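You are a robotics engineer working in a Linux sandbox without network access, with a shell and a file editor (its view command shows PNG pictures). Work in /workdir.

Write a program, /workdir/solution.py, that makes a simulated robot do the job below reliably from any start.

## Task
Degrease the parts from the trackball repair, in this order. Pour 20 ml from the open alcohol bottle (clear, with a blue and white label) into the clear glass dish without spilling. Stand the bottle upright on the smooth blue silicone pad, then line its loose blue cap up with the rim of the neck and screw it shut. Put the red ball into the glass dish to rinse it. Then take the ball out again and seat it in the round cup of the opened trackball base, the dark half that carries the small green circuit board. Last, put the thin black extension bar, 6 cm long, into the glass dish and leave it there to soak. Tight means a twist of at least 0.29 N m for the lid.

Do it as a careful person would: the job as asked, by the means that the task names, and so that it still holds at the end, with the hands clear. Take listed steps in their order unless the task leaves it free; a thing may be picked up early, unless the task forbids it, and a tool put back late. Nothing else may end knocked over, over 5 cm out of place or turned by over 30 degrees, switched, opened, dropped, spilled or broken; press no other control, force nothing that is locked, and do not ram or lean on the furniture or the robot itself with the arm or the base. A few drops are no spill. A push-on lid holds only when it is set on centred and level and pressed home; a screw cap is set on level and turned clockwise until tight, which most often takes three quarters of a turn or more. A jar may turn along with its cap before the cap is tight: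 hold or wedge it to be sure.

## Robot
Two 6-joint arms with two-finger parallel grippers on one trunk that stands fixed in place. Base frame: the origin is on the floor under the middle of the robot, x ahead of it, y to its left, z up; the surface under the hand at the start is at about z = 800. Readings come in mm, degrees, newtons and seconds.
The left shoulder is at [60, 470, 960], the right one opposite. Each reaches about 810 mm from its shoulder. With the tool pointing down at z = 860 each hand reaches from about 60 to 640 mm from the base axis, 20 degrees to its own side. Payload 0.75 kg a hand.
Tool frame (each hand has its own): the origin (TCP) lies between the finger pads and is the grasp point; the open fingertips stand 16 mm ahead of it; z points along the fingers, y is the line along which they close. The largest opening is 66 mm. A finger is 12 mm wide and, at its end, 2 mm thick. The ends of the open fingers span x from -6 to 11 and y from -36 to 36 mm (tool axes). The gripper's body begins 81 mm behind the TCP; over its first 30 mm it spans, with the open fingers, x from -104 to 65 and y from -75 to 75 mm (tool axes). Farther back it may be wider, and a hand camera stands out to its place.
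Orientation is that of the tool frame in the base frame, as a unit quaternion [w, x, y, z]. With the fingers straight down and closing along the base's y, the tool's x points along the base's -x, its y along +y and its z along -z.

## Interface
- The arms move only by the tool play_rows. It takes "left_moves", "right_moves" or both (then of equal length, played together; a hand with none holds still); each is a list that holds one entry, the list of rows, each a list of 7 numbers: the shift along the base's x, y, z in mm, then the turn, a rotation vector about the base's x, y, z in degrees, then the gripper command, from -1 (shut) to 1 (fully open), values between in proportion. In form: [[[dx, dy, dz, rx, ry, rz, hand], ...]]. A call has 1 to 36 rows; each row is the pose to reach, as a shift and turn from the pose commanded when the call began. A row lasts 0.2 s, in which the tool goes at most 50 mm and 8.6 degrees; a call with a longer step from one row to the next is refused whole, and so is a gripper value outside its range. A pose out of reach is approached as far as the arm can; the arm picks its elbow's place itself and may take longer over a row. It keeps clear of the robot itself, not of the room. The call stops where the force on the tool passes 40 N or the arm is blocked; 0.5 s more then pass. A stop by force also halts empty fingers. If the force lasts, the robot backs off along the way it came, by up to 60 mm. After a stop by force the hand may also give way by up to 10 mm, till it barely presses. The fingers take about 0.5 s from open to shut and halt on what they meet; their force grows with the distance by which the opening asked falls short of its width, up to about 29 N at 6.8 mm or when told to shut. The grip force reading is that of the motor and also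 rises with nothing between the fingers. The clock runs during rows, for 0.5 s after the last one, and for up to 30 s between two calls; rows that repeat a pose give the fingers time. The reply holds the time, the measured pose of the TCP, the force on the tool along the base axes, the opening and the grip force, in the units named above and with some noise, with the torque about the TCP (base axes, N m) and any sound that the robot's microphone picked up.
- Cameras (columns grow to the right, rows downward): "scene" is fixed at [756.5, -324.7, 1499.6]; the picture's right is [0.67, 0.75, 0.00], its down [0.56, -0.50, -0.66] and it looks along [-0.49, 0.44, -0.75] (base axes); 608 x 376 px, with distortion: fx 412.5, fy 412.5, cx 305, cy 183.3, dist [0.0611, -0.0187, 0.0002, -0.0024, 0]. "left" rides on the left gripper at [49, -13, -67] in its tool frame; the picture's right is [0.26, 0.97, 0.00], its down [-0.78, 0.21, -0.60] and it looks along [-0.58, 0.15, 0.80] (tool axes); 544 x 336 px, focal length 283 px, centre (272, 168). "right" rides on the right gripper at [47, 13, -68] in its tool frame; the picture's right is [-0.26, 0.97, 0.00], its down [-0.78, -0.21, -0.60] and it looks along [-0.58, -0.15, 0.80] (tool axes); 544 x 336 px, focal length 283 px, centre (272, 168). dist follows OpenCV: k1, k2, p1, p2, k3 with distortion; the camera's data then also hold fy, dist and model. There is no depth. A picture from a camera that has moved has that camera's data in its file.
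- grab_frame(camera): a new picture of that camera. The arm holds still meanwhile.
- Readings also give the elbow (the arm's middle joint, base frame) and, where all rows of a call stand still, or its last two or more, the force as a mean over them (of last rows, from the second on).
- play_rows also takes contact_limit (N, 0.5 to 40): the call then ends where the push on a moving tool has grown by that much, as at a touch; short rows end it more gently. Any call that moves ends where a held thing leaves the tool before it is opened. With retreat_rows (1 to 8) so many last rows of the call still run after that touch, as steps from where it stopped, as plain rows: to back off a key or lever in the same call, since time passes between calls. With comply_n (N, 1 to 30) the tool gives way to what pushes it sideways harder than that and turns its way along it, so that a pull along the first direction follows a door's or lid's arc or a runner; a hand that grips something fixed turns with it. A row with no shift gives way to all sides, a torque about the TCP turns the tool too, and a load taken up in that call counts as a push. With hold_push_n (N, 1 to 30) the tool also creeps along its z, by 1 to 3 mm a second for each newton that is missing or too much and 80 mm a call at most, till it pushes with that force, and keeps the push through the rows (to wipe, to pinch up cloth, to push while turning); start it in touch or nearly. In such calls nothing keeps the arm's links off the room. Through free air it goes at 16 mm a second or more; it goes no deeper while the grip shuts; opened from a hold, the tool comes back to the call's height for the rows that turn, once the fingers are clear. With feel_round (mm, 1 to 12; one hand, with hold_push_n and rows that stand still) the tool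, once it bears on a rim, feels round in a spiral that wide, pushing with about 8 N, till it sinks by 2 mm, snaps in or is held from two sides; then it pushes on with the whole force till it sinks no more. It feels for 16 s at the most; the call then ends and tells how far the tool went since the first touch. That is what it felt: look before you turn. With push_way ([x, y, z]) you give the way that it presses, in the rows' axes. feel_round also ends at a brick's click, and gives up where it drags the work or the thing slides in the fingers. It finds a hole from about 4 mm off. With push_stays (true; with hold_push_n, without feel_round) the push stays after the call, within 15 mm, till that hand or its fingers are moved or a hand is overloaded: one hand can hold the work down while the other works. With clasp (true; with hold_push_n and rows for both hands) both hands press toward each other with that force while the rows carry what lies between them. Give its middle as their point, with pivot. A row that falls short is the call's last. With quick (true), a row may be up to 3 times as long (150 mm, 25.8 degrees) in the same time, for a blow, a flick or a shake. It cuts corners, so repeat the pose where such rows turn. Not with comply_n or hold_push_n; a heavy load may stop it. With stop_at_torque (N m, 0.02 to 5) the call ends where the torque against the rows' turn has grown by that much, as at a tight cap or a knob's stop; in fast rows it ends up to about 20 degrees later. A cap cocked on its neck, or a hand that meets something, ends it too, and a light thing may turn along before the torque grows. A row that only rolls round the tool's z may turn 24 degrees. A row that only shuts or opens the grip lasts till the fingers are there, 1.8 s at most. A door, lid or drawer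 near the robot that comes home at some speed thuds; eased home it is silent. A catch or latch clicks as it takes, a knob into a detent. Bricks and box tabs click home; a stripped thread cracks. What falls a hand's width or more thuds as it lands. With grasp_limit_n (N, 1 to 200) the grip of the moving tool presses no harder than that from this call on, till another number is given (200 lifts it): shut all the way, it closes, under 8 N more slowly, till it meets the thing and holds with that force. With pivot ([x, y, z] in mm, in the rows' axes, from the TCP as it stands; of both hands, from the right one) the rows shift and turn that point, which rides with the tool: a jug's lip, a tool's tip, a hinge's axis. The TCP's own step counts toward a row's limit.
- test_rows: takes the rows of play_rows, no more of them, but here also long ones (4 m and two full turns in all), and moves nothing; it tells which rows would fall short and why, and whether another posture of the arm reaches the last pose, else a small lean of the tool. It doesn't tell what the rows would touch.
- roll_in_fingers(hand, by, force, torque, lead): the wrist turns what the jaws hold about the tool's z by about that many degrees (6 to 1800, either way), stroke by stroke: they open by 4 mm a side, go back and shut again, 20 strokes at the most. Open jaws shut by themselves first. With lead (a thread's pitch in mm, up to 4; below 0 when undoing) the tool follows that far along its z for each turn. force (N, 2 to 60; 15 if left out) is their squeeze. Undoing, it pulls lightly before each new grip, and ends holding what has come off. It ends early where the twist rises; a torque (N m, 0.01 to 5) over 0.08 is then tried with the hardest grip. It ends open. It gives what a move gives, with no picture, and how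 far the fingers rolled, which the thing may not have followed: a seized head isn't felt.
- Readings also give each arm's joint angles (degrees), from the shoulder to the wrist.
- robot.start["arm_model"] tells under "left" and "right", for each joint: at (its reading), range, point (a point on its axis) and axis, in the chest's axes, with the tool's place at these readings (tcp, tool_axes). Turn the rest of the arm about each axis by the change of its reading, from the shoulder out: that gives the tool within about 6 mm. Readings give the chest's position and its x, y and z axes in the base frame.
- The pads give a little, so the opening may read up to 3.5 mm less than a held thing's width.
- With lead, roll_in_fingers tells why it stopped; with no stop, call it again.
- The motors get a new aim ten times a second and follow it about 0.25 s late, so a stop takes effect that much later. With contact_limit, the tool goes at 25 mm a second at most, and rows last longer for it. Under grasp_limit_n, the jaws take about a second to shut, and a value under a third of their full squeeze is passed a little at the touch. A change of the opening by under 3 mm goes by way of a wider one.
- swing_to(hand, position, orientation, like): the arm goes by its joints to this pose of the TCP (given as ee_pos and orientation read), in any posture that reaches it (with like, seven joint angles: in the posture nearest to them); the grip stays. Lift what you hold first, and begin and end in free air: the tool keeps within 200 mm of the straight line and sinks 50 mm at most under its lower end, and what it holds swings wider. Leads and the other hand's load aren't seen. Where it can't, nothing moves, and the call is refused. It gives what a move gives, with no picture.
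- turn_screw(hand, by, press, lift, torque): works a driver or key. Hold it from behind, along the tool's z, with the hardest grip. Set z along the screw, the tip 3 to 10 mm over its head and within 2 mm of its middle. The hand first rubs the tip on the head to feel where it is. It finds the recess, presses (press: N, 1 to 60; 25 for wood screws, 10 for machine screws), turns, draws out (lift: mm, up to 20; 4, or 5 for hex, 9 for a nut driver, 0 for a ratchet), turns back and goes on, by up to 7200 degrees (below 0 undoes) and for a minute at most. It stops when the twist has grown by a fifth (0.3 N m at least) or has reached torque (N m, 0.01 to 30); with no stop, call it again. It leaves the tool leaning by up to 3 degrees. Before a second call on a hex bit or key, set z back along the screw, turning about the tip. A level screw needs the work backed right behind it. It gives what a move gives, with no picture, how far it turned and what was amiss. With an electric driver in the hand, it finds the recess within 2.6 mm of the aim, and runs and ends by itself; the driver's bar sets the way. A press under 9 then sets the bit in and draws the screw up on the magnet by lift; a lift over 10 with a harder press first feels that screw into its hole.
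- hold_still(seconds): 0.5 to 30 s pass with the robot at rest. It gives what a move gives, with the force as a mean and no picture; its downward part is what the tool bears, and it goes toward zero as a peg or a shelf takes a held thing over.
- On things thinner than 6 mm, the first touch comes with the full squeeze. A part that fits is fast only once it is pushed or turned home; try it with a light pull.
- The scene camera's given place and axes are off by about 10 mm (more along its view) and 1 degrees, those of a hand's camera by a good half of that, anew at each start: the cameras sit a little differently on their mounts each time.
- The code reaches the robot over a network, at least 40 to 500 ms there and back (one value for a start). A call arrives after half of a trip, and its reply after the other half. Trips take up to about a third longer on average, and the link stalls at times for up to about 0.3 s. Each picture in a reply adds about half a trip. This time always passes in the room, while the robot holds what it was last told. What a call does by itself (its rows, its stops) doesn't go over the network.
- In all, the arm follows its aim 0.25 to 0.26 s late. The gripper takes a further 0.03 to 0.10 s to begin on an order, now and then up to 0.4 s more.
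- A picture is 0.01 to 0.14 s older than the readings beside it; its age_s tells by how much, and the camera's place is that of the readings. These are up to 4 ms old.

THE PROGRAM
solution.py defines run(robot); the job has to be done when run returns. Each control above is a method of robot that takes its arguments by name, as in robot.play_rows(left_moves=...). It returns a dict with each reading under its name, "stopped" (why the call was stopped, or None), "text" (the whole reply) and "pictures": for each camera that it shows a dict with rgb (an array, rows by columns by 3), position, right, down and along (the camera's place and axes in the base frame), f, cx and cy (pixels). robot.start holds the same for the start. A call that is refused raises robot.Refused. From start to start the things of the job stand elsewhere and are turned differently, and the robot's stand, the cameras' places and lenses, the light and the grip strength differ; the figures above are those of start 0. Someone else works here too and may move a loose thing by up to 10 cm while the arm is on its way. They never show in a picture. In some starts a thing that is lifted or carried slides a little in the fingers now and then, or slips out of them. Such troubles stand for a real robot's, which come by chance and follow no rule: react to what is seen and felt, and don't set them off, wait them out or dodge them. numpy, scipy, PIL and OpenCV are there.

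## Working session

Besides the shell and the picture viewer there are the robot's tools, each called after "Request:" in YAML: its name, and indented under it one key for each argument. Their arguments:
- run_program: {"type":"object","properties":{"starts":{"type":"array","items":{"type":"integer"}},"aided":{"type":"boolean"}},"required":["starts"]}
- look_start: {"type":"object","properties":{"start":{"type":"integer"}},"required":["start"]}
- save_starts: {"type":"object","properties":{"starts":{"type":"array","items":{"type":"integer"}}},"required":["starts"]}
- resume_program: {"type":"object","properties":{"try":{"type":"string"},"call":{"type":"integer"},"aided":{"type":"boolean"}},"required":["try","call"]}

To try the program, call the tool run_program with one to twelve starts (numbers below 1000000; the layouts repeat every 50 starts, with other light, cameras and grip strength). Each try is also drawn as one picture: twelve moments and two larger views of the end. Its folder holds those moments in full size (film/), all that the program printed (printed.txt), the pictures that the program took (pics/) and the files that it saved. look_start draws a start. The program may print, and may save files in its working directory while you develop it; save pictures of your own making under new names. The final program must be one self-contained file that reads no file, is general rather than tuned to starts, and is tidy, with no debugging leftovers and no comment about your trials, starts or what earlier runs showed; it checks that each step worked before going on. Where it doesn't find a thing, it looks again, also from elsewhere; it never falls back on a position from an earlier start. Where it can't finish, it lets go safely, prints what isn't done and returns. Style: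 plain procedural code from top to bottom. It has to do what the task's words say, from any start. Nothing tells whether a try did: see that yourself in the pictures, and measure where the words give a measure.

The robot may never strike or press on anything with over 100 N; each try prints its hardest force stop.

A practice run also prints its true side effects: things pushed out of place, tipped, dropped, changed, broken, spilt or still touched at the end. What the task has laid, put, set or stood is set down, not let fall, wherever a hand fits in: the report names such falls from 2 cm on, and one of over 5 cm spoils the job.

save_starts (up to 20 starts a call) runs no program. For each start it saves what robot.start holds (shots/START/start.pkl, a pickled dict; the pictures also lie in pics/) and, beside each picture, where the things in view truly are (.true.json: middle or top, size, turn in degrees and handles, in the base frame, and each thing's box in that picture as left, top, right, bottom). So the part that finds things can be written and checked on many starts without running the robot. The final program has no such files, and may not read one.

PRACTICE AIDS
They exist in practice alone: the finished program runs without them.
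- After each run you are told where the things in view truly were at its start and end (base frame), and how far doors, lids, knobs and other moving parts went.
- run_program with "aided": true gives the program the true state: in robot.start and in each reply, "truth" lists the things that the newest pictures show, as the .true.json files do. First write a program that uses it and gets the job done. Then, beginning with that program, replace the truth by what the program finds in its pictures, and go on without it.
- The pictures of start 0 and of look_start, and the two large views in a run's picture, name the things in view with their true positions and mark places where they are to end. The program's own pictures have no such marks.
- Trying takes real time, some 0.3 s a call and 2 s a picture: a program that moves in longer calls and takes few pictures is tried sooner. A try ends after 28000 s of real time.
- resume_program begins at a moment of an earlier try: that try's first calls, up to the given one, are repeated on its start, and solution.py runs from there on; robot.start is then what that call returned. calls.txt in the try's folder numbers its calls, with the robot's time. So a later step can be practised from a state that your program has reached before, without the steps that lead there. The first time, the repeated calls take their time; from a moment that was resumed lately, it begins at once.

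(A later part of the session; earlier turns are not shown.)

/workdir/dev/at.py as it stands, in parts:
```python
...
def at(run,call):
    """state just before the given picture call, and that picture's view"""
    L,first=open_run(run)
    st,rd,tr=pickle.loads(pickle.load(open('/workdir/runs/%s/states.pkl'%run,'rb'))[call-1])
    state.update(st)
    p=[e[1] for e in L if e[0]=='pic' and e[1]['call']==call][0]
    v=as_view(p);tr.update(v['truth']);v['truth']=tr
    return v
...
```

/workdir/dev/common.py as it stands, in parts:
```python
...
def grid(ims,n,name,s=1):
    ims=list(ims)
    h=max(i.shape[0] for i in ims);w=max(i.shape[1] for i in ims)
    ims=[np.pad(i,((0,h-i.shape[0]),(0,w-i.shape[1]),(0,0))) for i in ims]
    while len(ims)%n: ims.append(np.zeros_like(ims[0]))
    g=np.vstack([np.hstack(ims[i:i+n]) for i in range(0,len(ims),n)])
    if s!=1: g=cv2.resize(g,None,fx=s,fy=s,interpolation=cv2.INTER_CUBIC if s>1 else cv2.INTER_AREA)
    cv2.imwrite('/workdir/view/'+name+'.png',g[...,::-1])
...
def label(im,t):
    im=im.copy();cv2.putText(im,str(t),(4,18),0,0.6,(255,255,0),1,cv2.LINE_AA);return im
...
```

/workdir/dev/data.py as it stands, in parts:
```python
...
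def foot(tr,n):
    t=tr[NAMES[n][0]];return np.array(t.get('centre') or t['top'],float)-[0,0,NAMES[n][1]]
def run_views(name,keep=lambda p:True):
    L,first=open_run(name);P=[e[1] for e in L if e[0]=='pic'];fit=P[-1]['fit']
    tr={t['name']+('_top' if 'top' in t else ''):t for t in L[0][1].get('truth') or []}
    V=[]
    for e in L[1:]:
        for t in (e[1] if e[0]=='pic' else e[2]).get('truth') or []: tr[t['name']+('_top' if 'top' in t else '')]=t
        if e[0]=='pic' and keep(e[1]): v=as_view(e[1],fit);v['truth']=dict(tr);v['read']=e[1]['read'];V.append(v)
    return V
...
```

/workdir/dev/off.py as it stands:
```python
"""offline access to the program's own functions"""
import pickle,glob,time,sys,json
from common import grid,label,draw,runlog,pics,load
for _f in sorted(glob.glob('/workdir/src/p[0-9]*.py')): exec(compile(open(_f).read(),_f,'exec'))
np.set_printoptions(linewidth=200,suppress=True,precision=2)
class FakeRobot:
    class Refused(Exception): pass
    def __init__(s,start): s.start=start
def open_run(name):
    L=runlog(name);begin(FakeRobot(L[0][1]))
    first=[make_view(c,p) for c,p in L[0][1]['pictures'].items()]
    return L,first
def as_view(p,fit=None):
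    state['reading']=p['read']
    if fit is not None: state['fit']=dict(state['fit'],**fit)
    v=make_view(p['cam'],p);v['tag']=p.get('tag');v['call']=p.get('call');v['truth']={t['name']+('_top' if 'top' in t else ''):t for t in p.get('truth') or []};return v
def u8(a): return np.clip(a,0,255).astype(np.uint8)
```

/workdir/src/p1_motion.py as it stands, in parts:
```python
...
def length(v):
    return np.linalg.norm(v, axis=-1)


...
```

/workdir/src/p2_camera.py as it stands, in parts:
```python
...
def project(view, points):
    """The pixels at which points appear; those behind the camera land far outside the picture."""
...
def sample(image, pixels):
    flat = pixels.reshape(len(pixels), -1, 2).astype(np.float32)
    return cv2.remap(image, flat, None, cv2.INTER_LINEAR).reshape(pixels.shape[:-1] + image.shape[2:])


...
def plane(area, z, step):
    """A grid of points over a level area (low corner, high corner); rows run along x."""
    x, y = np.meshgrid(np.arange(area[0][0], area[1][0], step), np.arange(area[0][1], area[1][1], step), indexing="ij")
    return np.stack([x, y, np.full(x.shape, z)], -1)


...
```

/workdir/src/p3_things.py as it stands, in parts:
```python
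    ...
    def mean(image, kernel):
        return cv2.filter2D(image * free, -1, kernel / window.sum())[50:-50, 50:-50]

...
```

```bash
cd /workdir && cat src/p7_parts.py; cat dev/hooks.py; cat dev/slipper.py; cat dev/e10.py; cat dev/mk.sh; cat dev/at.py; cat dev/v.sh; cat dev/s.py
```

```text
# ---------------------------------------------------------------- the ball and the bar

BALL_DEPTH = 10.0  # how far the ball's middle is held ahead of the grasp point
MEETING = np.array([280, 0, TABLE + 75])  # where one hand passes the ball to the other


def tip_drop(axes, ahead):
    """How far the fingertips reach below a point that lies so far ahead of the grasp point."""
    return (16 - ahead) * -axes[2, 2] + 6 * abs(axes[2, 0])


def overlook(point, axes):
    """A point from which the hand's camera sees another point past the held ball."""
    return point + 42 * UP - 88 * at_height(axes[:, 2], 0)


def ball_plans(side, point):
    for lean in (0, 10, 20, 28, 35, 41, 46, 50, 54):
        for swing in (0, 35, -35, 70, -70):
            axes = facing(bearing(side, point) + swing, lean)
            pose = point - BALL_DEPTH * axes[:, 2], axes
            yield side, [pose, (overlook(*pose), axes), (pose[0] + 30 * UP, axes)], lean


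def handiest(name, *chores):
    """A plan for each chore, all for the hand that does them most easily; None if neither can do them all.

    A chore gives a hand's plans, each with its awkwardness as the third entry.
    """
    options = [[best_plan(chore(side), GRIP_OPENING[name], [name], 14) for chore in chores] for side in ("right", "left")]
    options = [option for option in options if all(room > 3 for _, room in option)]
    if not options:
        return None
    return [plan for plan, _ in max(options, key=lambda option: min(room - plan[2] / 4 for plan, room in option))]


def hand_over(giver):
    """Pass the ball to the other hand, whose fingers close across those of the first."""
    taker, way = OTHER[giver], -np.sign(SHOULDER[giver][1])
    carry(giver, MEETING, facing(90 * way, 65))
    check_hold(giver)
    axes = facing(-90 * way, 65, 90 * way)
    ball = grip_point("ball", held_pose(giver)) - BALL_RADIUS * UP, np.eye(3)
    set_opening(taker, OPENING - 12)
    travel(taker, grip_point("ball", ball) - 75 * axes[:, 2], axes)
    for distance in (40, BALL_DEPTH):
        ball, support, _ = fit_pose(look(taker), "ball", ball, [3, 3, 3, 0, 0, 0])
        if support < LEAST_SUPPORT["ball"]:
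            raise Trouble("the ball cannot be seen in the other hand")
        move(taker, [(grip_point("ball", ball) - distance * axes[:, 2], axes)], 6)
    settle(taker, grip_point("ball", ball) - BALL_DEPTH * axes[:, 2], axes, 2)
    set_opening(taker, 0)
    if not grips(taker, "ball"):
        raise Trouble("the fingers missed the ball")
    state["held"][taker] = state["held"].pop(giver)
    note_hold(taker, ball)
    set_opening(giver, OPENING - 12)
    place, axes = tool_pose(giver)
    move(giver, [(place - 65 * axes[:, 2], axes)], 8)
    park(giver)


def move_ball(goal, target):
    """Take the ball to a point over a target, with one hand if one reaches both."""
    chores = [partial(ball_plans, point=point) for point in (grip_point("ball"), goal + 10 * UP)]
    plans = handiest("ball", *chores) or [plan for chore in chores for plan in handiest("ball", chore) or []]
    if len(plans) < 2:
        raise Trouble("the ball or the %s is out of reach" % target)
    (picker, (pick, *_), _), (side, ((_, axes), *_), _) = plans
    grasp(picker, "ball", *pick)
    lift(picker, 28)
    if picker != side:
        hand_over(picker)
    carry(side, overlook(goal, axes), axes)
    goal = goal + confirm(look(side), target)
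    if target == "base":
        goal = goal + (tip_drop(axes, BALL_DEPTH) + 0.5) * UP
    move(side, [holding_at(side, goal + 28 * UP, axes)], 15)
    set_down(side, goal, axes)
    release(side)
    draw_back(side)
    locate(target, side)
    locate("ball", side)


def in_dish(name):
    place, axes = state["things"][name]
    return length((place + SOLIDS[name] @ axes.T - place_of("dish"))[:, :2]).max() < DISH_RADIUS + 3


def in_cup():
    return length(place_of("ball") - place_of("base") - CUP_FLOOR * UP) < 11


def rinse_ball():
    dish = locate("dish")
    locate("ball")
    if not in_dish("ball"):
        move_ball(dish + (DISH_FLOOR + BALL_RADIUS) * UP, "dish")
    if not in_dish("ball"):
        raise Trouble("the ball is not in the dish")


def seat_ball():
    base = locate("base")
    locate("ball")
    if not in_cup():
        move_ball(base + (CUP_FLOOR + BALL_RADIUS) * UP, "base")
    if not in_cup():
        raise Trouble("the ball is not in the cup")


def bar_plans(side):
    """Grasps across the bar. The fingers may meet it a little askew, and then turn it as they close."""
    place, bar_axes = state["things"]["bar"]
    choices = [(lean + 0.7 * abs(skew) + 0.4 * abs(roll), lean, skew, roll)
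               for lean in range(0, 46, 5) for skew in (0, 9, -9, 18, -18) for roll in (0, 12, -12, 24, -24)]
    for awkwardness, lean, skew, roll in sorted(choices):
        for end in (0, 180):
            axes = facing(heading_of(bar_axes[:, 0]) + end + skew + roll, lean, roll)
            pose = place + tip_drop(axes, 13) * UP - 13 * axes[:, 2], axes
            yield side, [pose, approach(*pose), (pose[0] + 45 * UP, axes)], awkwardness


def laying_plans(side, point):
    """Poses that lay the held bar level, or else with one end first, which stands the hand more upright."""
    relative = state["held"][side]["pose"][1]
    for pitch in (0, 7, 14, 21):
        for swing in (-30, 0, -50, 30, -70, 50, 70):
            axes = about_z(bearing(side, point) + swing - heading_of(np.cross(relative[1], UP))) @ relative.T
            axes = turn(pitch * unit(np.cross(UP, axes[:, 2]) + 1e-6)) @ axes
            pose = holding_at(side, point + 0.5 * pitch * UP, axes)
            yield side, [pose, approach(*pose), (pose[0] + 40 * UP, axes)], point + 0.5 * pitch * UP


def move_bar(goal):
    plans = handiest("bar", bar_plans, partial(ball_plans, point=goal + 25 * UP))
    if plans is None:
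        raise Trouble("no hand reaches both the bar and the dish")
    side, ((place, axes), *_), _ = plans[0]
    grasp(side, "bar", place - 1.5 * UP, axes)
    along = unit(np.cross(axes[:, 1], UP))
    bar_axes = np.c_[along, axes[:, 1], np.cross(along, axes[:, 1])]
    note_hold(side, (grip_point("bar", held_pose(side)) - BAR_RADIUS * bar_axes[:, 2], bar_axes))
    lift(side, 20)
    check_hold(side)
    _, ((_, axes), *_), goal = choose(laying_plans(side, goal), GRIP_OPENING["bar"], enough=7)
    carry(side, goal + 35 * UP, axes)
    set_down(side, goal + confirm(look(side), "dish"), axes)
    release(side)
    draw_back(side)
    locate("dish", side)
    locate("bar", side)


def soak_bar():
    dish = locate("dish")
    locate("bar")
    if not in_dish("bar"):
        move_bar(dish + (DISH_FLOOR + BAR_RADIUS) * UP)
    if not in_dish("bar"):
        raise Trouble("the bar is not in the dish")


# ---------------------------------------------------------------- the job

def put_back(side):
    """Set down what a hand holds where it was taken from."""
    name, (point, axes) = state["held"][side]["name"], state["held"][side]["from"]
    if grips(side, name) and length(grip_point(name, held_pose(side)) - point) > 8:
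        if name == "bottle":
            return stand_bottle(point - MIDDLE[name] * UP, (0, 15))
        carry(side, point + 30 * UP, axes)
        set_down(side, point, axes)
    release(side)
    draw_back(side)


def clear_hands():
    """Let go of everything safely and park both arms."""
    for side in SIDES:
        if side not in state["held"]:
            set_opening(side, max(state["opening"][side], gap(side) + 15))
    park("left")
    for side in ("right", "left"):
        if side in state["held"]:
            put_back(side)
        park(side)
        set_opening(side, OPENING)


def attempt(step, tries):
    """Try a step until it works. Returns None, or what went wrong the last time."""
    for _ in range(tries):
        try:
            return step()
        except (Trouble, state["robot"].Refused) as trouble:
            reason = str(trouble)
            print("Setback: %s." % reason)
            if step is not clear_hands and attempt(clear_hands, 3):
                break
    return reason


def run(robot):
    begin(robot)
    steps = [("look over the bench", survey),
             ("pour 20 ml into the glass dish", pour),
             ("stand the bottle on the pad", stand_on_pad),
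             ("screw the cap shut", screw_cap),
             ("rinse the ball in the dish", rinse_ball),
             ("seat the ball in the trackball's cup", seat_ball),
             ("leave the bar in the dish", soak_bar),
             ("take the hands clear", clear_hands)]
    for number, (_, step) in enumerate(steps):
        reason = attempt(step, 5)
        if reason:
            print("Not done, because %s: %s." % (reason, "; ".join(what for what, _ in steps[number:])))
            return
    print("The job is done.")

# ======================= development hooks =======================
import pickle, time, traceback
LOG=[];OUT=open('out.txt','w')
def say(*a): print(*a,file=OUT,flush=True)
def f(v,fm='%.1f'): return '['+' '.join(fm%x for x in np.ravel(v))+']'
_order=order
import copy,os
STATES={}
def order(name,**kw):
    STATES[NCALL[0]]=pickle.dumps(({k:v for k,v in state.items() if k not in('robot','reading','views','map')},{k:v for k,v in state['reading'].items() if k not in('pictures','truth','text')},TRUTH))
    r=_order(name,**kw)
    if r.get('truth'):
        for t in r['truth']: TRUTH[t['name']+('_top' if 'top' in t else '')]=t
    NCALL[0]+=1
    if name=='grab_frame':
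        cam=kw['camera'];p=dict(r['pictures'][cam]);p.update(cam=cam,tag=TAG[0],truth=r.get('truth'),call=NCALL[0],
            read={k:v for k,v in state['reading'].items() if k not in('pictures','truth','text')},fit={s:v.copy() for s,v in state['fit'].items()})
        LOG.append(('pic',p))
    else: LOG.append((name,kw,{k:v for k,v in r.items() if k!='pictures'}))
    extra={k:v for k,v in r.items() if not (k.startswith(('left_','right_','chest')) or 'joints allow' in k or k in('stopped','text','truth','pictures','time_s','taken','stops so far'))}
    if r['stopped'] or extra: say('  !!',NCALL[0],name,r['stopped'] or '',extra)
    return r
TRUTH={};TAG=[''];NCALL=[0]
def snap(cam,tag=''):
    TAG[0]=tag;order('grab_frame',camera=cam);TAG[0]=''
def tc(n): t=TRUTH[n];return np.array(t.get('centre') or t['top'],float)
def tell(*names):
    for n in names: say('  T',NCALL[0],state['reading']['time_s'],{k:v for k,v in TRUTH.get(n,{}).items() if k not in('size','box')})
def where(side,p=None,R=None,tag=''):
    a,B=tool_pose(side);q=read_joints(side)
    say('  @',NCALL[0],tag,side,f(a),*(['err',f(a-p),f(turn_between(R,B))] if p is not None else []),'q',f(q,'%.0f'),'lag',f(joints_near(side,*state['aim'][side],q)-q,'%.2f'),'F',f(state['reading'][side+'_wrist_force']),'M',f(state['reading'][side+'_wrist_torque'],'%.2f'),'gap',gap(side))
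CAL0={'left':np.array([0.57, -0.22, 0.38, -1.81, -0.92, -2.65, -1.29, 1.41, 0.75, -5.6, -2.3, -9.17, -0.08, -0.21, -0.0]),
 'right':np.array([-1.03, -0.61, 0.71, 3.33, -1.79, 1.77, -2.62, -1.5, 2.23, 1.57, 7.61, 2.64, -0.11, -0.51, 0.03])}
_run=globals().get('run')
def run(robot):
    LOG.append(('start',robot.start))
    for t in robot.start.get('truth') or []: TRUTH[t['name']+('_top' if 'top' in t else '')]=t
    try:
        if 'exp' in globals(): begin(robot);exp(robot)
        else: _run(robot)
    except Exception: say(traceback.format_exc());print('EXCEPTION',traceback.format_exc()[-200:])
    finally: pickle.dump(LOG,open('log.pkl','wb'));pickle.dump(STATES,open('states.pkl','wb'))
def go(side,p,R,speed=35,spin=7,n=0,tag='',**kw):
    p=np.array(p,float);glide(side,[(p,R)],speed,spin,**kw);where(side,p,R,tag)
    if n: settle(side,p,R,n);where(side,p,R,'  settled')
def restore(runname,call):
    st,rd,tr=pickle.loads(pickle.load(open('/workdir/runs/%s/states.pkl'%runname,'rb'))[call])
    state.update(st);TRUTH.update(tr);NCALL[0]=call
    if 'time_s' not in state['reading']: state['reading']=rd

_fit=fit_pose
NAMES={'neck':('alcohol bottle',54),'bottle':('alcohol bottle',54),'dish':('glass dish',11),'cap':('lid',8),'ball':('red trackball ball',17),'pad':('blue silicone pad_top',3),'bar':('black extension bar',3.7),'base':("trackball's ball cup_top",4)}
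def fit_pose(views,name,pose,*a,**k):
    r=_fit(views,name,pose,*a,**k);p,R=r[0];n,h=NAMES[name];c=p+h*R[:,2]
    say('  fit',NCALL[0],name,views['camera'][0],f(c),'moved',f(c-pose[0]-h*pose[1][:,2]),'tilt %.1f'%np.degrees(np.arccos(min(R[2,2],1))),'sup %.2f vis %.2f'%r[1:],*(['err',f(c-tc(n)),'T',TRUTH[n].get('tilt')] if n in TRUTH else []))
    return r
_search=search
def search(views,name,*a):
    r=_search(views,name,*a);say('  search',NCALL[0],name,len(views),' '.join('%.2f%s'%(s,f(p[0][:2],'%.0f')) for s,p in r));return r
_best=best_plan
def best_plan(*a,**k):
    r=_best(*a,**k)
    if r[1]<COMFORT: say('  room %.1f'%r[1],r[0] and r[0][0],traceback.extract_stack()[-2].name,traceback.extract_stack()[-3].name)
    return r
def _wrap(name,show=lambda r:r):
    g=globals()[name]
    def w(*a,**k):
        say('>',NCALL[0],state['reading']['time_s'],name,*[x for x in a if isinstance(x,str)]);old=TAG[0];TAG[0]=name
        try: r=g(*a,**k)
        except Trouble as t: say('  TROUBLE',NCALL[0],name,t);raise
        finally: TAG[0]=old
        o=show(r)
        if o is not None: say('<',name,o)
        return r
    globals()[name]=w
def _t(*ns): return ' '.join('%s%s/%s/%s'%(n,f(tc(NAMES[n][0]),'%.0f'),TRUTH[NAMES[n][0]].get('tilt'),TRUTH[NAMES[n][0]].get('yaw')) for n in ns if NAMES[n][0] in TRUTH)
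for _n in 'survey pour measure_fill take_bottle tip_out stand_bottle stand_on_pad screw_cap take_cap steady_bottle cap_on_bottle rinse_ball seat_ball soak_bar put_back clear_hands carry hand_over'.split(): _wrap(_n)
_df=dish_fill
def dish_fill(d):
    TAG[0]='dish_fill';r=_df(d);say('  level',NCALL[0],state['reading']['time_s'],'%.1f at %.2f'%(r,bottle_now()[2]));return r
_wrap('watch_tilt',lambda r:'%.2f kin %.2f'%(bottle_now()[2],np.degrees(np.arccos((tool_pose('right')[1]@state['held']['right']['from'][1].T)[2,2]))));_wrap('set_cap_on',lambda r:_t('cap','bottle'));_wrap('screw_stroke',lambda r:'%s %s %s %s'%(r,state['turned'],_t('cap','bottle'),f([e[2]['left_wrist_torque'][2] for e in LOG[-45:] if e[0]=='play_rows'],'%.2f')))
_grasp=grasp
def grasp(side,name,p,R):
    say('> grasp',side,name,'lean %.0f swing %.0f'%(np.degrees(np.arccos(-R[2,2])),heading_of(np.cross(R[:,1],UP))-bearing(side,p)));TAG[0]='grasp'
    try: _grasp(side,name,p,R)
    finally: where(side,p,R);say('   ',_t(name))
_release=release
def release(side):
    n=state['held'][side]['name'];where(side);a=_t(n);_release(side);say('< release',a,'->',_t(n))
# emulated slips: the fingers open for a moment part-way through the n-th long move with a thing held
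SLIPS={}
_order2=order
def order(name,**kw):
    if name=='play_rows':
        side='left' if 'left_moves' in kw else 'right';rows=kw[side+'_moves'][0];n=state['held'].get(side,{}).get('name')
        if SLIPS.get(n) and len(rows)>9 and np.linalg.norm(rows[-1][:3])>60:
            share=SLIPS[n].pop(0)
            if share:
                k=int(share*len(rows));say('  SLIP',NCALL[0],n,k,len(rows))
                for r in rows[k:k+3]: r[6]=2*(GRIP_WIDTH[n]+4)/66-1
    return _order2(name,**kw)
def rest_of(*steps):
    for s in steps:
        r=attempt(s,5)
        if r: print('FAILED',s.__name__,r)
# emulated slips: the fingers open for a moment part-way through the n-th long move with a thing held
SLIPS={}
_order2=order
def order(name,**kw):
    if name=='play_rows':
        side='left' if 'left_moves' in kw else 'right';rows=kw[side+'_moves'][0];n=state['held'].get(side,{}).get('name')
        if SLIPS.get(n) and len(rows)>9 and np.linalg.norm(rows[-1][:3])>60:
            share=SLIPS[n].pop(0)
            if share:
                k=int(share*len(rows));say('  SLIP',NCALL[0],n,k,len(rows))
                for r in rows[k:k+3]: r[6]=2*(GRIP_WIDTH[n]+4)/66-1
    return _order2(name,**kw)
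def rest_of(*steps):
    for s in steps:
        r=attempt(s,5)
        if r: print('FAILED',s.__name__,r)
def exp(robot):
    restore('024_start24',159)
    SLIPS.update(cap=[.3],ball=[0,.5],bar=[.6])
    rest_of(screw_cap,rinse_ball,seat_ball,soak_bar,clear_hands)
#!/bin/bash
cd /workdir; cat src/p[0-9]*.py dev/hooks.py ${1:+dev/$1} > solution.py; python3 -m py_compile solution.py
from data import *
def at(run,call):
    """state just before the given picture call, and that picture's view"""
    L,first=open_run(run)
    st,rd,tr=pickle.loads(pickle.load(open('/workdir/runs/%s/states.pkl'%run,'rb'))[call-1])
    state.update(st)
    p=[e[1] for e in L if e[0]=='pic' and e[1]['call']==call][0]
    v=as_view(p);tr.update(v['truth']);v['truth']=tr
    return v
def overlay(v,name,pose,s=3,crop=None,mask=True,found=True,reach=1.5):
    im=u8(v['rgb']*((0.6+0.4*v['free'][...,None]) if mask else 1));im=cv2.resize(im,None,fx=s,fy=s,interpolation=cv2.INTER_CUBIC)
    p,R=pose
    for pts,col in edges_of(name,(v['place']-p)@R):
        X=p+pts@R.T;uv=project(v,X)
        n,t,c,sh=find_edge(v,X,col,reach)
        for a,nn,tt,cc in zip(uv,n,t,c):
            cv2.circle(im,tuple(np.int32((a+.5)*s)),1,(255,255,0) if cc>.5 else (255,0,0),-1)
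    if crop:
        c=np.int32((project(v,(p+MIDDLE[name]*R[:,2])[None])[0])*s);w,h=crop
        im=np.pad(im,((h,h),(w,w),(0,0)));c=np.clip(c,0,[v['rgb'].shape[1]*s,v['rgb'].shape[0]*s]);im=im[c[1]+h//2:c[1]+h+h//2,c[0]+w//2:c[0]+w+w//2]
    return im
#!/bin/bash
# v.sh run from-regex to-regex : shortened log
sed -n "/$2/,/$3/p" /workdir/runs/$1/out.txt | grep -v "search" | sed -e 's/ lag \[[^]]*\]//' -e 's/np.float64//g' -e 's/ tilt 0.0//' -e 's/ vis 1.00//' -e 's/ T None//' -e 's/\(fit [0-9]* [a-z]* [a-z]*\) \[[^]]*\]/\1/' | cut -c1-${4:-330}
"""s.py runs... : troubles with context, pushes of things, pour"""
import sys,re,glob,pickle,numpy as np
def short(l):
    l=re.sub(r' lag \[[^]]*\]','',l);l=re.sub(r'(fit \d+ \w+ \w+) \[[^]]*\]',r'\1',l)
    for x in ('np.float64',' tilt 0.0',' vis 1.00',' T None'): l=l.replace(x,'')
    return l.strip()[:200]
for pat in sys.argv[1:]:
  for d in sorted(glob.glob('/workdir/runs/%s*'%pat),key=lambda d:int(d.split('start')[1])):
    L=open(d+'/out.txt').read().split('\n');print('==',d.split('/')[-1],' '.join(l for l in open(d+'/printed.txt').read().split('\n') if not l.startswith('Setback'))[:70],*[l[13:] for l in L if l.startswith('< watch')][-1:])
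    seen={}
    for i,l in enumerate(L):
        if ('TROUBLE' in l and 'TROUBLE' not in L[i-1] and 'TROUBLE' not in L[i-3]) or '!!' in l or 'Error' in l:
            key=' '.join(l.split()[2:]);seen[key]=seen.get(key,0)+1
            if seen[key]<=1:
                ctx=[x for x in L[max(i-4,0):i] if x.split() and x.split()[0] in('fit','room','search')][-1:]
                print('  ',short(l),'<=',*map(short,ctx))
    if any(v>1 for v in seen.values()): print('   repeats',[(k[:30],v) for k,v in seen.items() if v>1])
    G=pickle.load(open(d+'/log.pkl','rb'));last={};ev=[]
    marks=[(int(l.split()[1]),l.split()[3]) for l in L if re.match(r'> \d+ ',l)]
    for c,e in enumerate(G):
        r=e[1] if e[0] in('pic','start') else e[2]
        for t in r.get('truth') or []:
            n=t['name']
            if 'centre' not in t or n not in('glass dish','trackball base','battery tester','small white dish','blue silicone pad','trackball top shell','grey and purple screwdriver','green grid mat'): continue
            p=np.array(t['centre'])
            if n in last and np.linalg.norm(p-last[n])>2.5: ev.append('%d %s %s %s'%(c,[m for k,m in marks if k<c][-1],n,(p-last[n]).astype(int)));last[n]=p
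            last.setdefault(n,p)
    if ev: print('   moved:','; '.join(ev[:8]))
```

```bash
cd /workdir && ls runs | tail -15; cat dev/data.py; dev/v.sh 025_start24 "soak_bar" "ZZZ" 220 | head -120
```

```text
022_start19
022_start2
022_start20
022_start22
022_start23
023_start20
024_start21
024_start24
024_start25
024_start26
024_start32
024_start37
024_start38
024_start39
025_start24
from off import *
NAMES={'bottle':('alcohol bottle',54),'dish':('glass dish',11),'cap':('lid',8),'ball':('red trackball ball',17),'pad':('blue silicone pad_top',3),'bar':('black extension bar',4),'base':("trackball's ball cup_top",4)}
def foot(tr,n):
    t=tr[NAMES[n][0]];return np.array(t.get('centre') or t['top'],float)-[0,0,NAMES[n][1]]
def run_views(name,keep=lambda p:True):
    L,first=open_run(name);P=[e[1] for e in L if e[0]=='pic'];fit=P[-1]['fit']
    tr={t['name']+('_top' if 'top' in t else ''):t for t in L[0][1].get('truth') or []}
    V=[]
    for e in L[1:]:
        for t in (e[1] if e[0]=='pic' else e[2]).get('truth') or []: tr[t['name']+('_top' if 'top' in t else '')]=t
        if e[0]=='pic' and keep(e[1]): v=as_view(e[1],fit);v['truth']=dict(tr);v['read']=e[1]['read'];V.append(v)
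    return V
R14=['014_start%d'%s for s in range(2,8)]
> 397 740.7 soak_bar
  fit 402 dish r moved [-0.5 -0.1 0.3] sup 0.94 err [-3.7 -1.0 0.3] T 0
  fit 408 bar r moved [-2.4 -0.5 -0.1] sup 0.59 err [-3.4 -2.5 -0.4] T 90
  room 14.0 right handiest move_bar
  room 14.0 right handiest move_bar
  room 0.0 None handiest move_bar
  room 14.0 left handiest move_bar
> grasp right bar lean 15 swing -40
  fit 411 bar r moved [0.5 0.9 0.4] sup 0.75 err [-2.9 -1.7 0.0] T 90
  fit 413 bar r moved [0.5 0.1 0.2] sup 0.78 err [-2.4 -1.5 0.2] T 90
  @ 417  right [552.7 -100.4 821.2] err [1.4 2.0 2.8] [0.3 -0.3 0.1] q [42 57 45 -15 66 49] F [10.6 11.0 7.7] M [-0.04 0.20 -0.10] gap 7.1
    bar[558 -99 807]/91/-93.0
  fit 419 bar r moved [0.5 0.2 -0.1] tilt 6.1 sup 0.43 vis 0.33 err [-2.1 -1.0 -0.2] T 91
  room 7.0 right choose move_bar
> 419 792.4 carry right
  room 16.6 right carry w
  SLIP 419 bar 13 23
  fit 421 dish r moved [-0.3 0.2 0.4] sup 0.59 vis 0.54 err [-4.1 -0.8 0.7] T 0
  TROUBLE 421 soak_bar the bar slipped out of the fingers
> 421 798.0 clear_hands
> 422 799.4 put_back right
  @ 422  right [398.0 -136.0 852.3] q [51 23 102 -23 37 51] F [4.9 6.1 3.0] M [-0.37 0.22 -0.13] gap 0.0
< release bar[486 -112 806]/86/90.0 -> bar[486 -112 806]/86/90.0
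> 430 812.3 soak_bar
  fit 433 dish r moved [0.2 -0.2 0.5] sup 0.97 err [-3.8 -1.0 0.5] T 0
  TROUBLE 519 soak_bar the bar is nowhere to be seen
> 519 1074.3 clear_hands
> 525 1083.4 soak_bar
  fit 528 dish r moved [0.1 0.0 0.5] sup 0.99 err [-3.7 -1.0 0.5] T 0
  TROUBLE 614 soak_bar the bar is nowhere to be seen
> 614 1343.4 clear_hands
> 620 1352.5 soak_bar
  fit 623 dish r moved [-0.1 0.2 0.4] sup 0.99 err [-3.8 -0.8 0.4] T 0
  fit 662 bar r moved [-0.0 2.7 -0.3] sup 0.53 err [-273.0 -42.3 0.4] T 86
  room 14.0 right handiest move_bar
  room 14.0 right handiest move_bar
  room 14.0 left handiest move_bar
  room 14.0 left handiest move_bar
> grasp right bar lean 0 swing 25
  fit 665 bar r moved [0.3 0.2 0.0] sup 0.42 err [-272.7 -42.1 0.4] T 86
  fit 667 bar r moved [-0.3 -0.3 0.0] sup 0.39 err [-273.0 -42.4 0.4] T 86
  @ 671  right [213.6 -154.9 816.5] err [0.6 -0.6 -0.6] [-0.0 -0.1 0.2] q [66 17 119 -4 43 -23] F [1.5 0.2 4.6] M [-0.20 0.15 -0.06] gap 0.0
    bar[486 -112 806]/86/90.0
  TROUBLE 671 soak_bar the fingers missed the bar
> 671 1476.3 clear_hands
> 677 1487.5 soak_bar
  fit 680 dish r moved [0.1 -0.3 0.6] sup 0.94 err [-3.7 -1.1 0.6] T 0
  fit 719 bar r moved [-0.2 0.9 -0.2] sup 0.59 err [-273.2 -36.1 0.5] T 86
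  room 14.0 right handiest move_bar
  room 14.0 right handiest move_bar
  room 14.0 left handiest move_bar
  room 14.0 left handiest move_bar
> grasp right bar lean 0 swing 25
  fit 722 bar r moved [0.2 1.3 0.0] sup 0.41 err [-273.0 -34.8 0.5] T 86
  fit 724 bar r moved [0.1 0.8 0.0] sup 0.43 err [-272.9 -33.9 0.5] T 86
  @ 728  right [213.8 -144.7 817.6] err [1.0 3.3 0.3] [0.2 -0.0 0.1] q [66 18 117 -4 44 -23] F [-4.6 -10.6 1.4] M [0.23 -0.13 0.08] gap 0.0
    bar[486 -112 806]/86/90.0
  TROUBLE 728 soak_bar the fingers missed the bar
> 728 1612.4 clear_hands
> 734 1623.9 clear_hands
```

```bash
cd /workdir/dev && cat off.py | head -60; sed -n '/> 430/,/TROUBLE 519/p' ../runs/025_start24/out.txt | grep search | head -8 | cut -c1-200
```

```text
"""offline access to the program's own functions"""
import pickle,glob,time,sys,json
from common import grid,label,draw,runlog,pics,load
for _f in sorted(glob.glob('/workdir/src/p[0-9]*.py')): exec(compile(open(_f).read(),_f,'exec'))
np.set_printoptions(linewidth=200,suppress=True,precision=2)
class FakeRobot:
    class Refused(Exception): pass
    def __init__(s,start): s.start=start
def open_run(name):
    L=runlog(name);begin(FakeRobot(L[0][1]))
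    first=[make_view(c,p) for c,p in L[0][1]['pictures'].items()]
    return L,first
def as_view(p,fit=None):
    state['reading']=p['read']
    if fit is not None: state['fit']=dict(state['fit'],**fit)
    v=make_view(p['cam'],p);v['tag']=p.get('tag');v['call']=p.get('call');v['truth']={t['name']+('_top' if 'top' in t else ''):t for t in p.get('truth') or []};return v
def u8(a): return np.clip(a,0,255).astype(np.uint8)
  search 433 dish 1 1.00[403 -134] 0.27[439 -98] 0.25[421 -70] 0.23[435 -232] 0.22[475 -96] 0.22[473 -70]
  search 436 bar 1 0.55[318 -243] 0.52[420 -50] 0.46[380 -207] 0.46[407 -228] 0.44[492 -88] 0.42[492 -114]
  search 439 bar 1 0.56[493 -113] 0.54[318 -84] 0.49[314 -246] 0.48[429 -39] 0.47[294 -168] 0.44[490 5]
  search 442 bar 1 0.62[562 -322] 0.62[557 -413] 0.61[417 -376]
  search 445 bar 1 0.69[556 -414] 0.59[566 -300] 0.55[552 -183] 0.54[588 -183] 0.54[476 -411] 0.49[527 -183]
  search 448 bar 1 0.53[597 -293] 0.53[476 -406] 0.52[422 -371] 0.51[524 -448] 0.51[602 -331] 0.49[572 -293]
  search 451 bar 1 0.64[565 -292] 0.55[618 -402] 0.51[450 -482] 0.48[590 -443] 0.47[554 -485] 0.47[660 -444]
  search 454 bar 1 0.53[417 -378] 0.53[525 -444] 0.50[474 -408] 0.50[651 -461] 0.50[478 -547] 0.49[447 -482]
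```

```bash
cd /workdir/dev && cat > t_bar.py <<'E'
from at import *
ims=[]
for c in (433,436,439,662):
    v=at('025_start24',c);ims.append(cv2.resize(u8(v['rgb']),None,fx=1.7,fy=1.7,interpolation=cv2.INTER_CUBIC))
grid(ims,2,'a')
E
python3 t_bar.py
```

```text
(no output)
```

View /workdir/view/a.png

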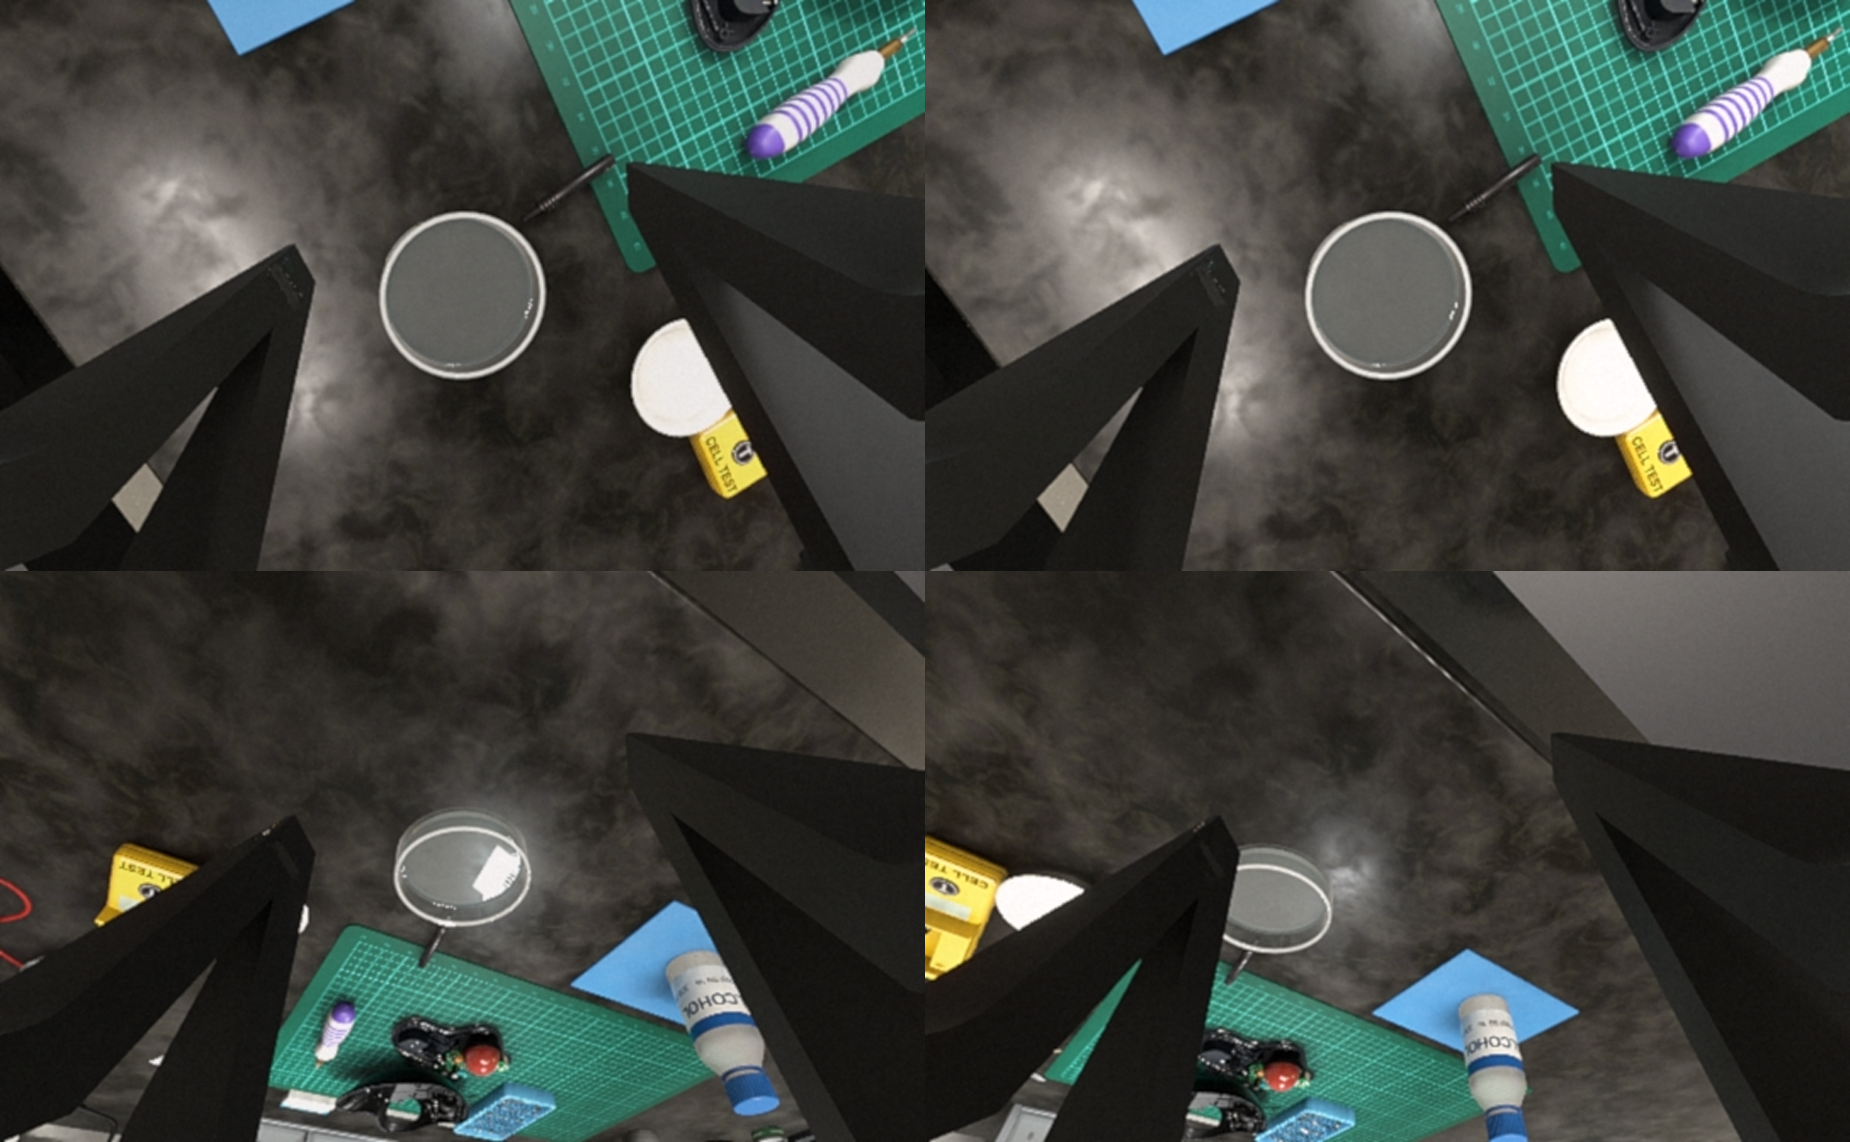

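```bash
cd /workdir/dev && cat ds.py ev.py; cat > t_bar.py <<'E'
from at import *
V=run_views('025_start24',lambda p:p['call']>425 and p['cam']!='scene')
ims=[]
for v in V:
    c=foot(v['truth'],'bar');d=length(v['place']-c)
    px=project(v,plane((c[:2]-50,c[:2]+50),805,0.33))
    fr=sample(v['free'],px)
    if fr[75:225,130:170].mean()>0.9 and d<330:
        im=u8(sample(v['rgb'],px)*2.5);ims.append(label(im,'%d %.0f'%(v['call'],d)))
print(len(ims))
grid(ims[:18],6,'a')
E
python3 t_bar.py
```

```text
"""dataset of the views in which each thing was fitted: /tmp/ds/<name>/<run>.pkl"""
from at import *
import os,re
def build():
  for d in sorted(glob.glob('/workdir/runs/0*')):
    r=d.split('/')[-1]
    if r<'019' or os.path.exists('/tmp/ds/pad/%s.pkl'%r) or not os.path.exists(d+'/states.pkl'): continue
    L,_=open_run(r);S=pickle.load(open(d+'/states.pkl','rb'));P={e[1]['call']:e[1] for e in L if e[0]=='pic'};out={n:[] for n in SOLIDS};seen=set();gauge=None
    for l in open(d+'/out.txt'):
        w=l.split()
        if len(w)<3 or w[0] not in('fit','search') or w[2] not in out or (w[1],w[2]) in seen or int(w[1]) not in P: continue
        c,n=int(w[1]),w[2];seen.add((w[1],n))
        if P[c]['tag']=='survey': continue
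        st,rd,tr=pickle.loads(S[c-1]);state.update(st);v=as_view(P[c]);tr.update(v['truth']);v['truth']={k:foot(tr,k) for k in NAMES if NAMES[k][0] in tr};v['yaw']=tr[NAMES[n][0]].get('yaw');v['tilt']=tr[NAMES[n][0]].get('tilt')
        side=[s for s,h in st['held'].items() if h['name']==n]
        v['kind']='spot' if w[0]=='search' else ('held' if side[0]==v['camera'] else 'obs') if side else 'confirm'
        if v['kind']=='confirm':
            mask_view(v,robot_parts(v,SIDES)+[held_pose(s)[0]+SOLIDS[h['name']]@held_pose(s)[1].T for s,h in st['held'].items()])
        v['pose']=held_pose(side[0]) if side else st['things'].get(n);v['tool']=tool_pose(side[0]) if side else None;v['run']=r
        v['rgb']=u8(v['rgb']);v['free']=v['free'].astype(np.uint8)
        if sum(x['kind']==v['kind'] for x in out[n])<9: out[n].append(v)
    for n,V in out.items(): os.makedirs('/tmp/ds/'+n,exist_ok=True);pickle.dump(V,open('/tmp/ds/%s/%s.pkl'%(n,r),'wb'))
def views(n,kind,run='*'):
    for f in sorted(glob.glob('/tmp/ds/%s/%s.pkl'%(n,run))):
        for v in pickle.load(open(f,'rb')):
            if v['kind'] in kind: yield dict(v,rgb=np.float32(v['rgb']),free=np.float32(v['free']))
def visible(v,n):
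    c=v['truth'][n];return np.mean(np.concatenate([sample(v['free'],project(v,c+p@about_z(90*(n=='bar')).T)) for p,_ in edges_of(n,v['place']-c)]))
pc=lambda x,q=(0,5,50):np.percentile(x,q).round(2)
if __name__=='__main__': build()
"""ev.py names: support of true and of displaced poses"""
from ds import *
import off
rng=np.random.default_rng(0)
for n in sys.argv[1:]:
    for kind in ('spot','confirm','held','obs'):
        o=[];tags=[]
        for v in views(n,[kind]):
            c=v['truth'][n]
            if kind=='spot':
                if visible(v,n)<.8 or v['camera']=='scene': continue
                s,p=search([v],n,(c[:2]-16,c[:2]+16))[0];args=([8,8,1,0,0,8],)
            else: s,p=1,v['pose'];args=([3,3,3 if n=='ball' else .5,0,0,3],) if kind=='confirm' else ([5,1.5,5,.7,8,.7],v['tool'][1],(7,4,2,1.5))
            q,sup,sh=fit_pose(v,n,p,*args)
            if length(grip_point(n,p)-c-NAMES[n][1]*UP)>16: continue
            d=circle(rng.uniform(25,70),0,[rng.uniform(0,360)])[0] if kind in('spot','confirm') else p[1][:,0 if n=='bar' else 2]*rng.choice([-1,1])*rng.uniform(15,25)
            w,ws,wsh=fit_pose(v,n,(p[0]+d,p[1]),*args)
            o.append([s,sup,sh,ws*(length(w[0]-q[0])>6)*(wsh>.15),*(grip_point(n,q)-grip_point(n,p))]);tags.append('%s:%d'%(v['run'].replace('_start','/'),v['call']))
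        if o:
            o=np.array(o);print(n,kind,len(o),'score',pc(o[:,0]),'sup',pc(o[:,1]),'vis',pc(o[:,2]),'wrong',pc(o[:,3],(90,98,100)),'moved',o[:,4:].std(0).round(1),[tags[k] for k in o[:,1].argsort()[:3]])
13
```

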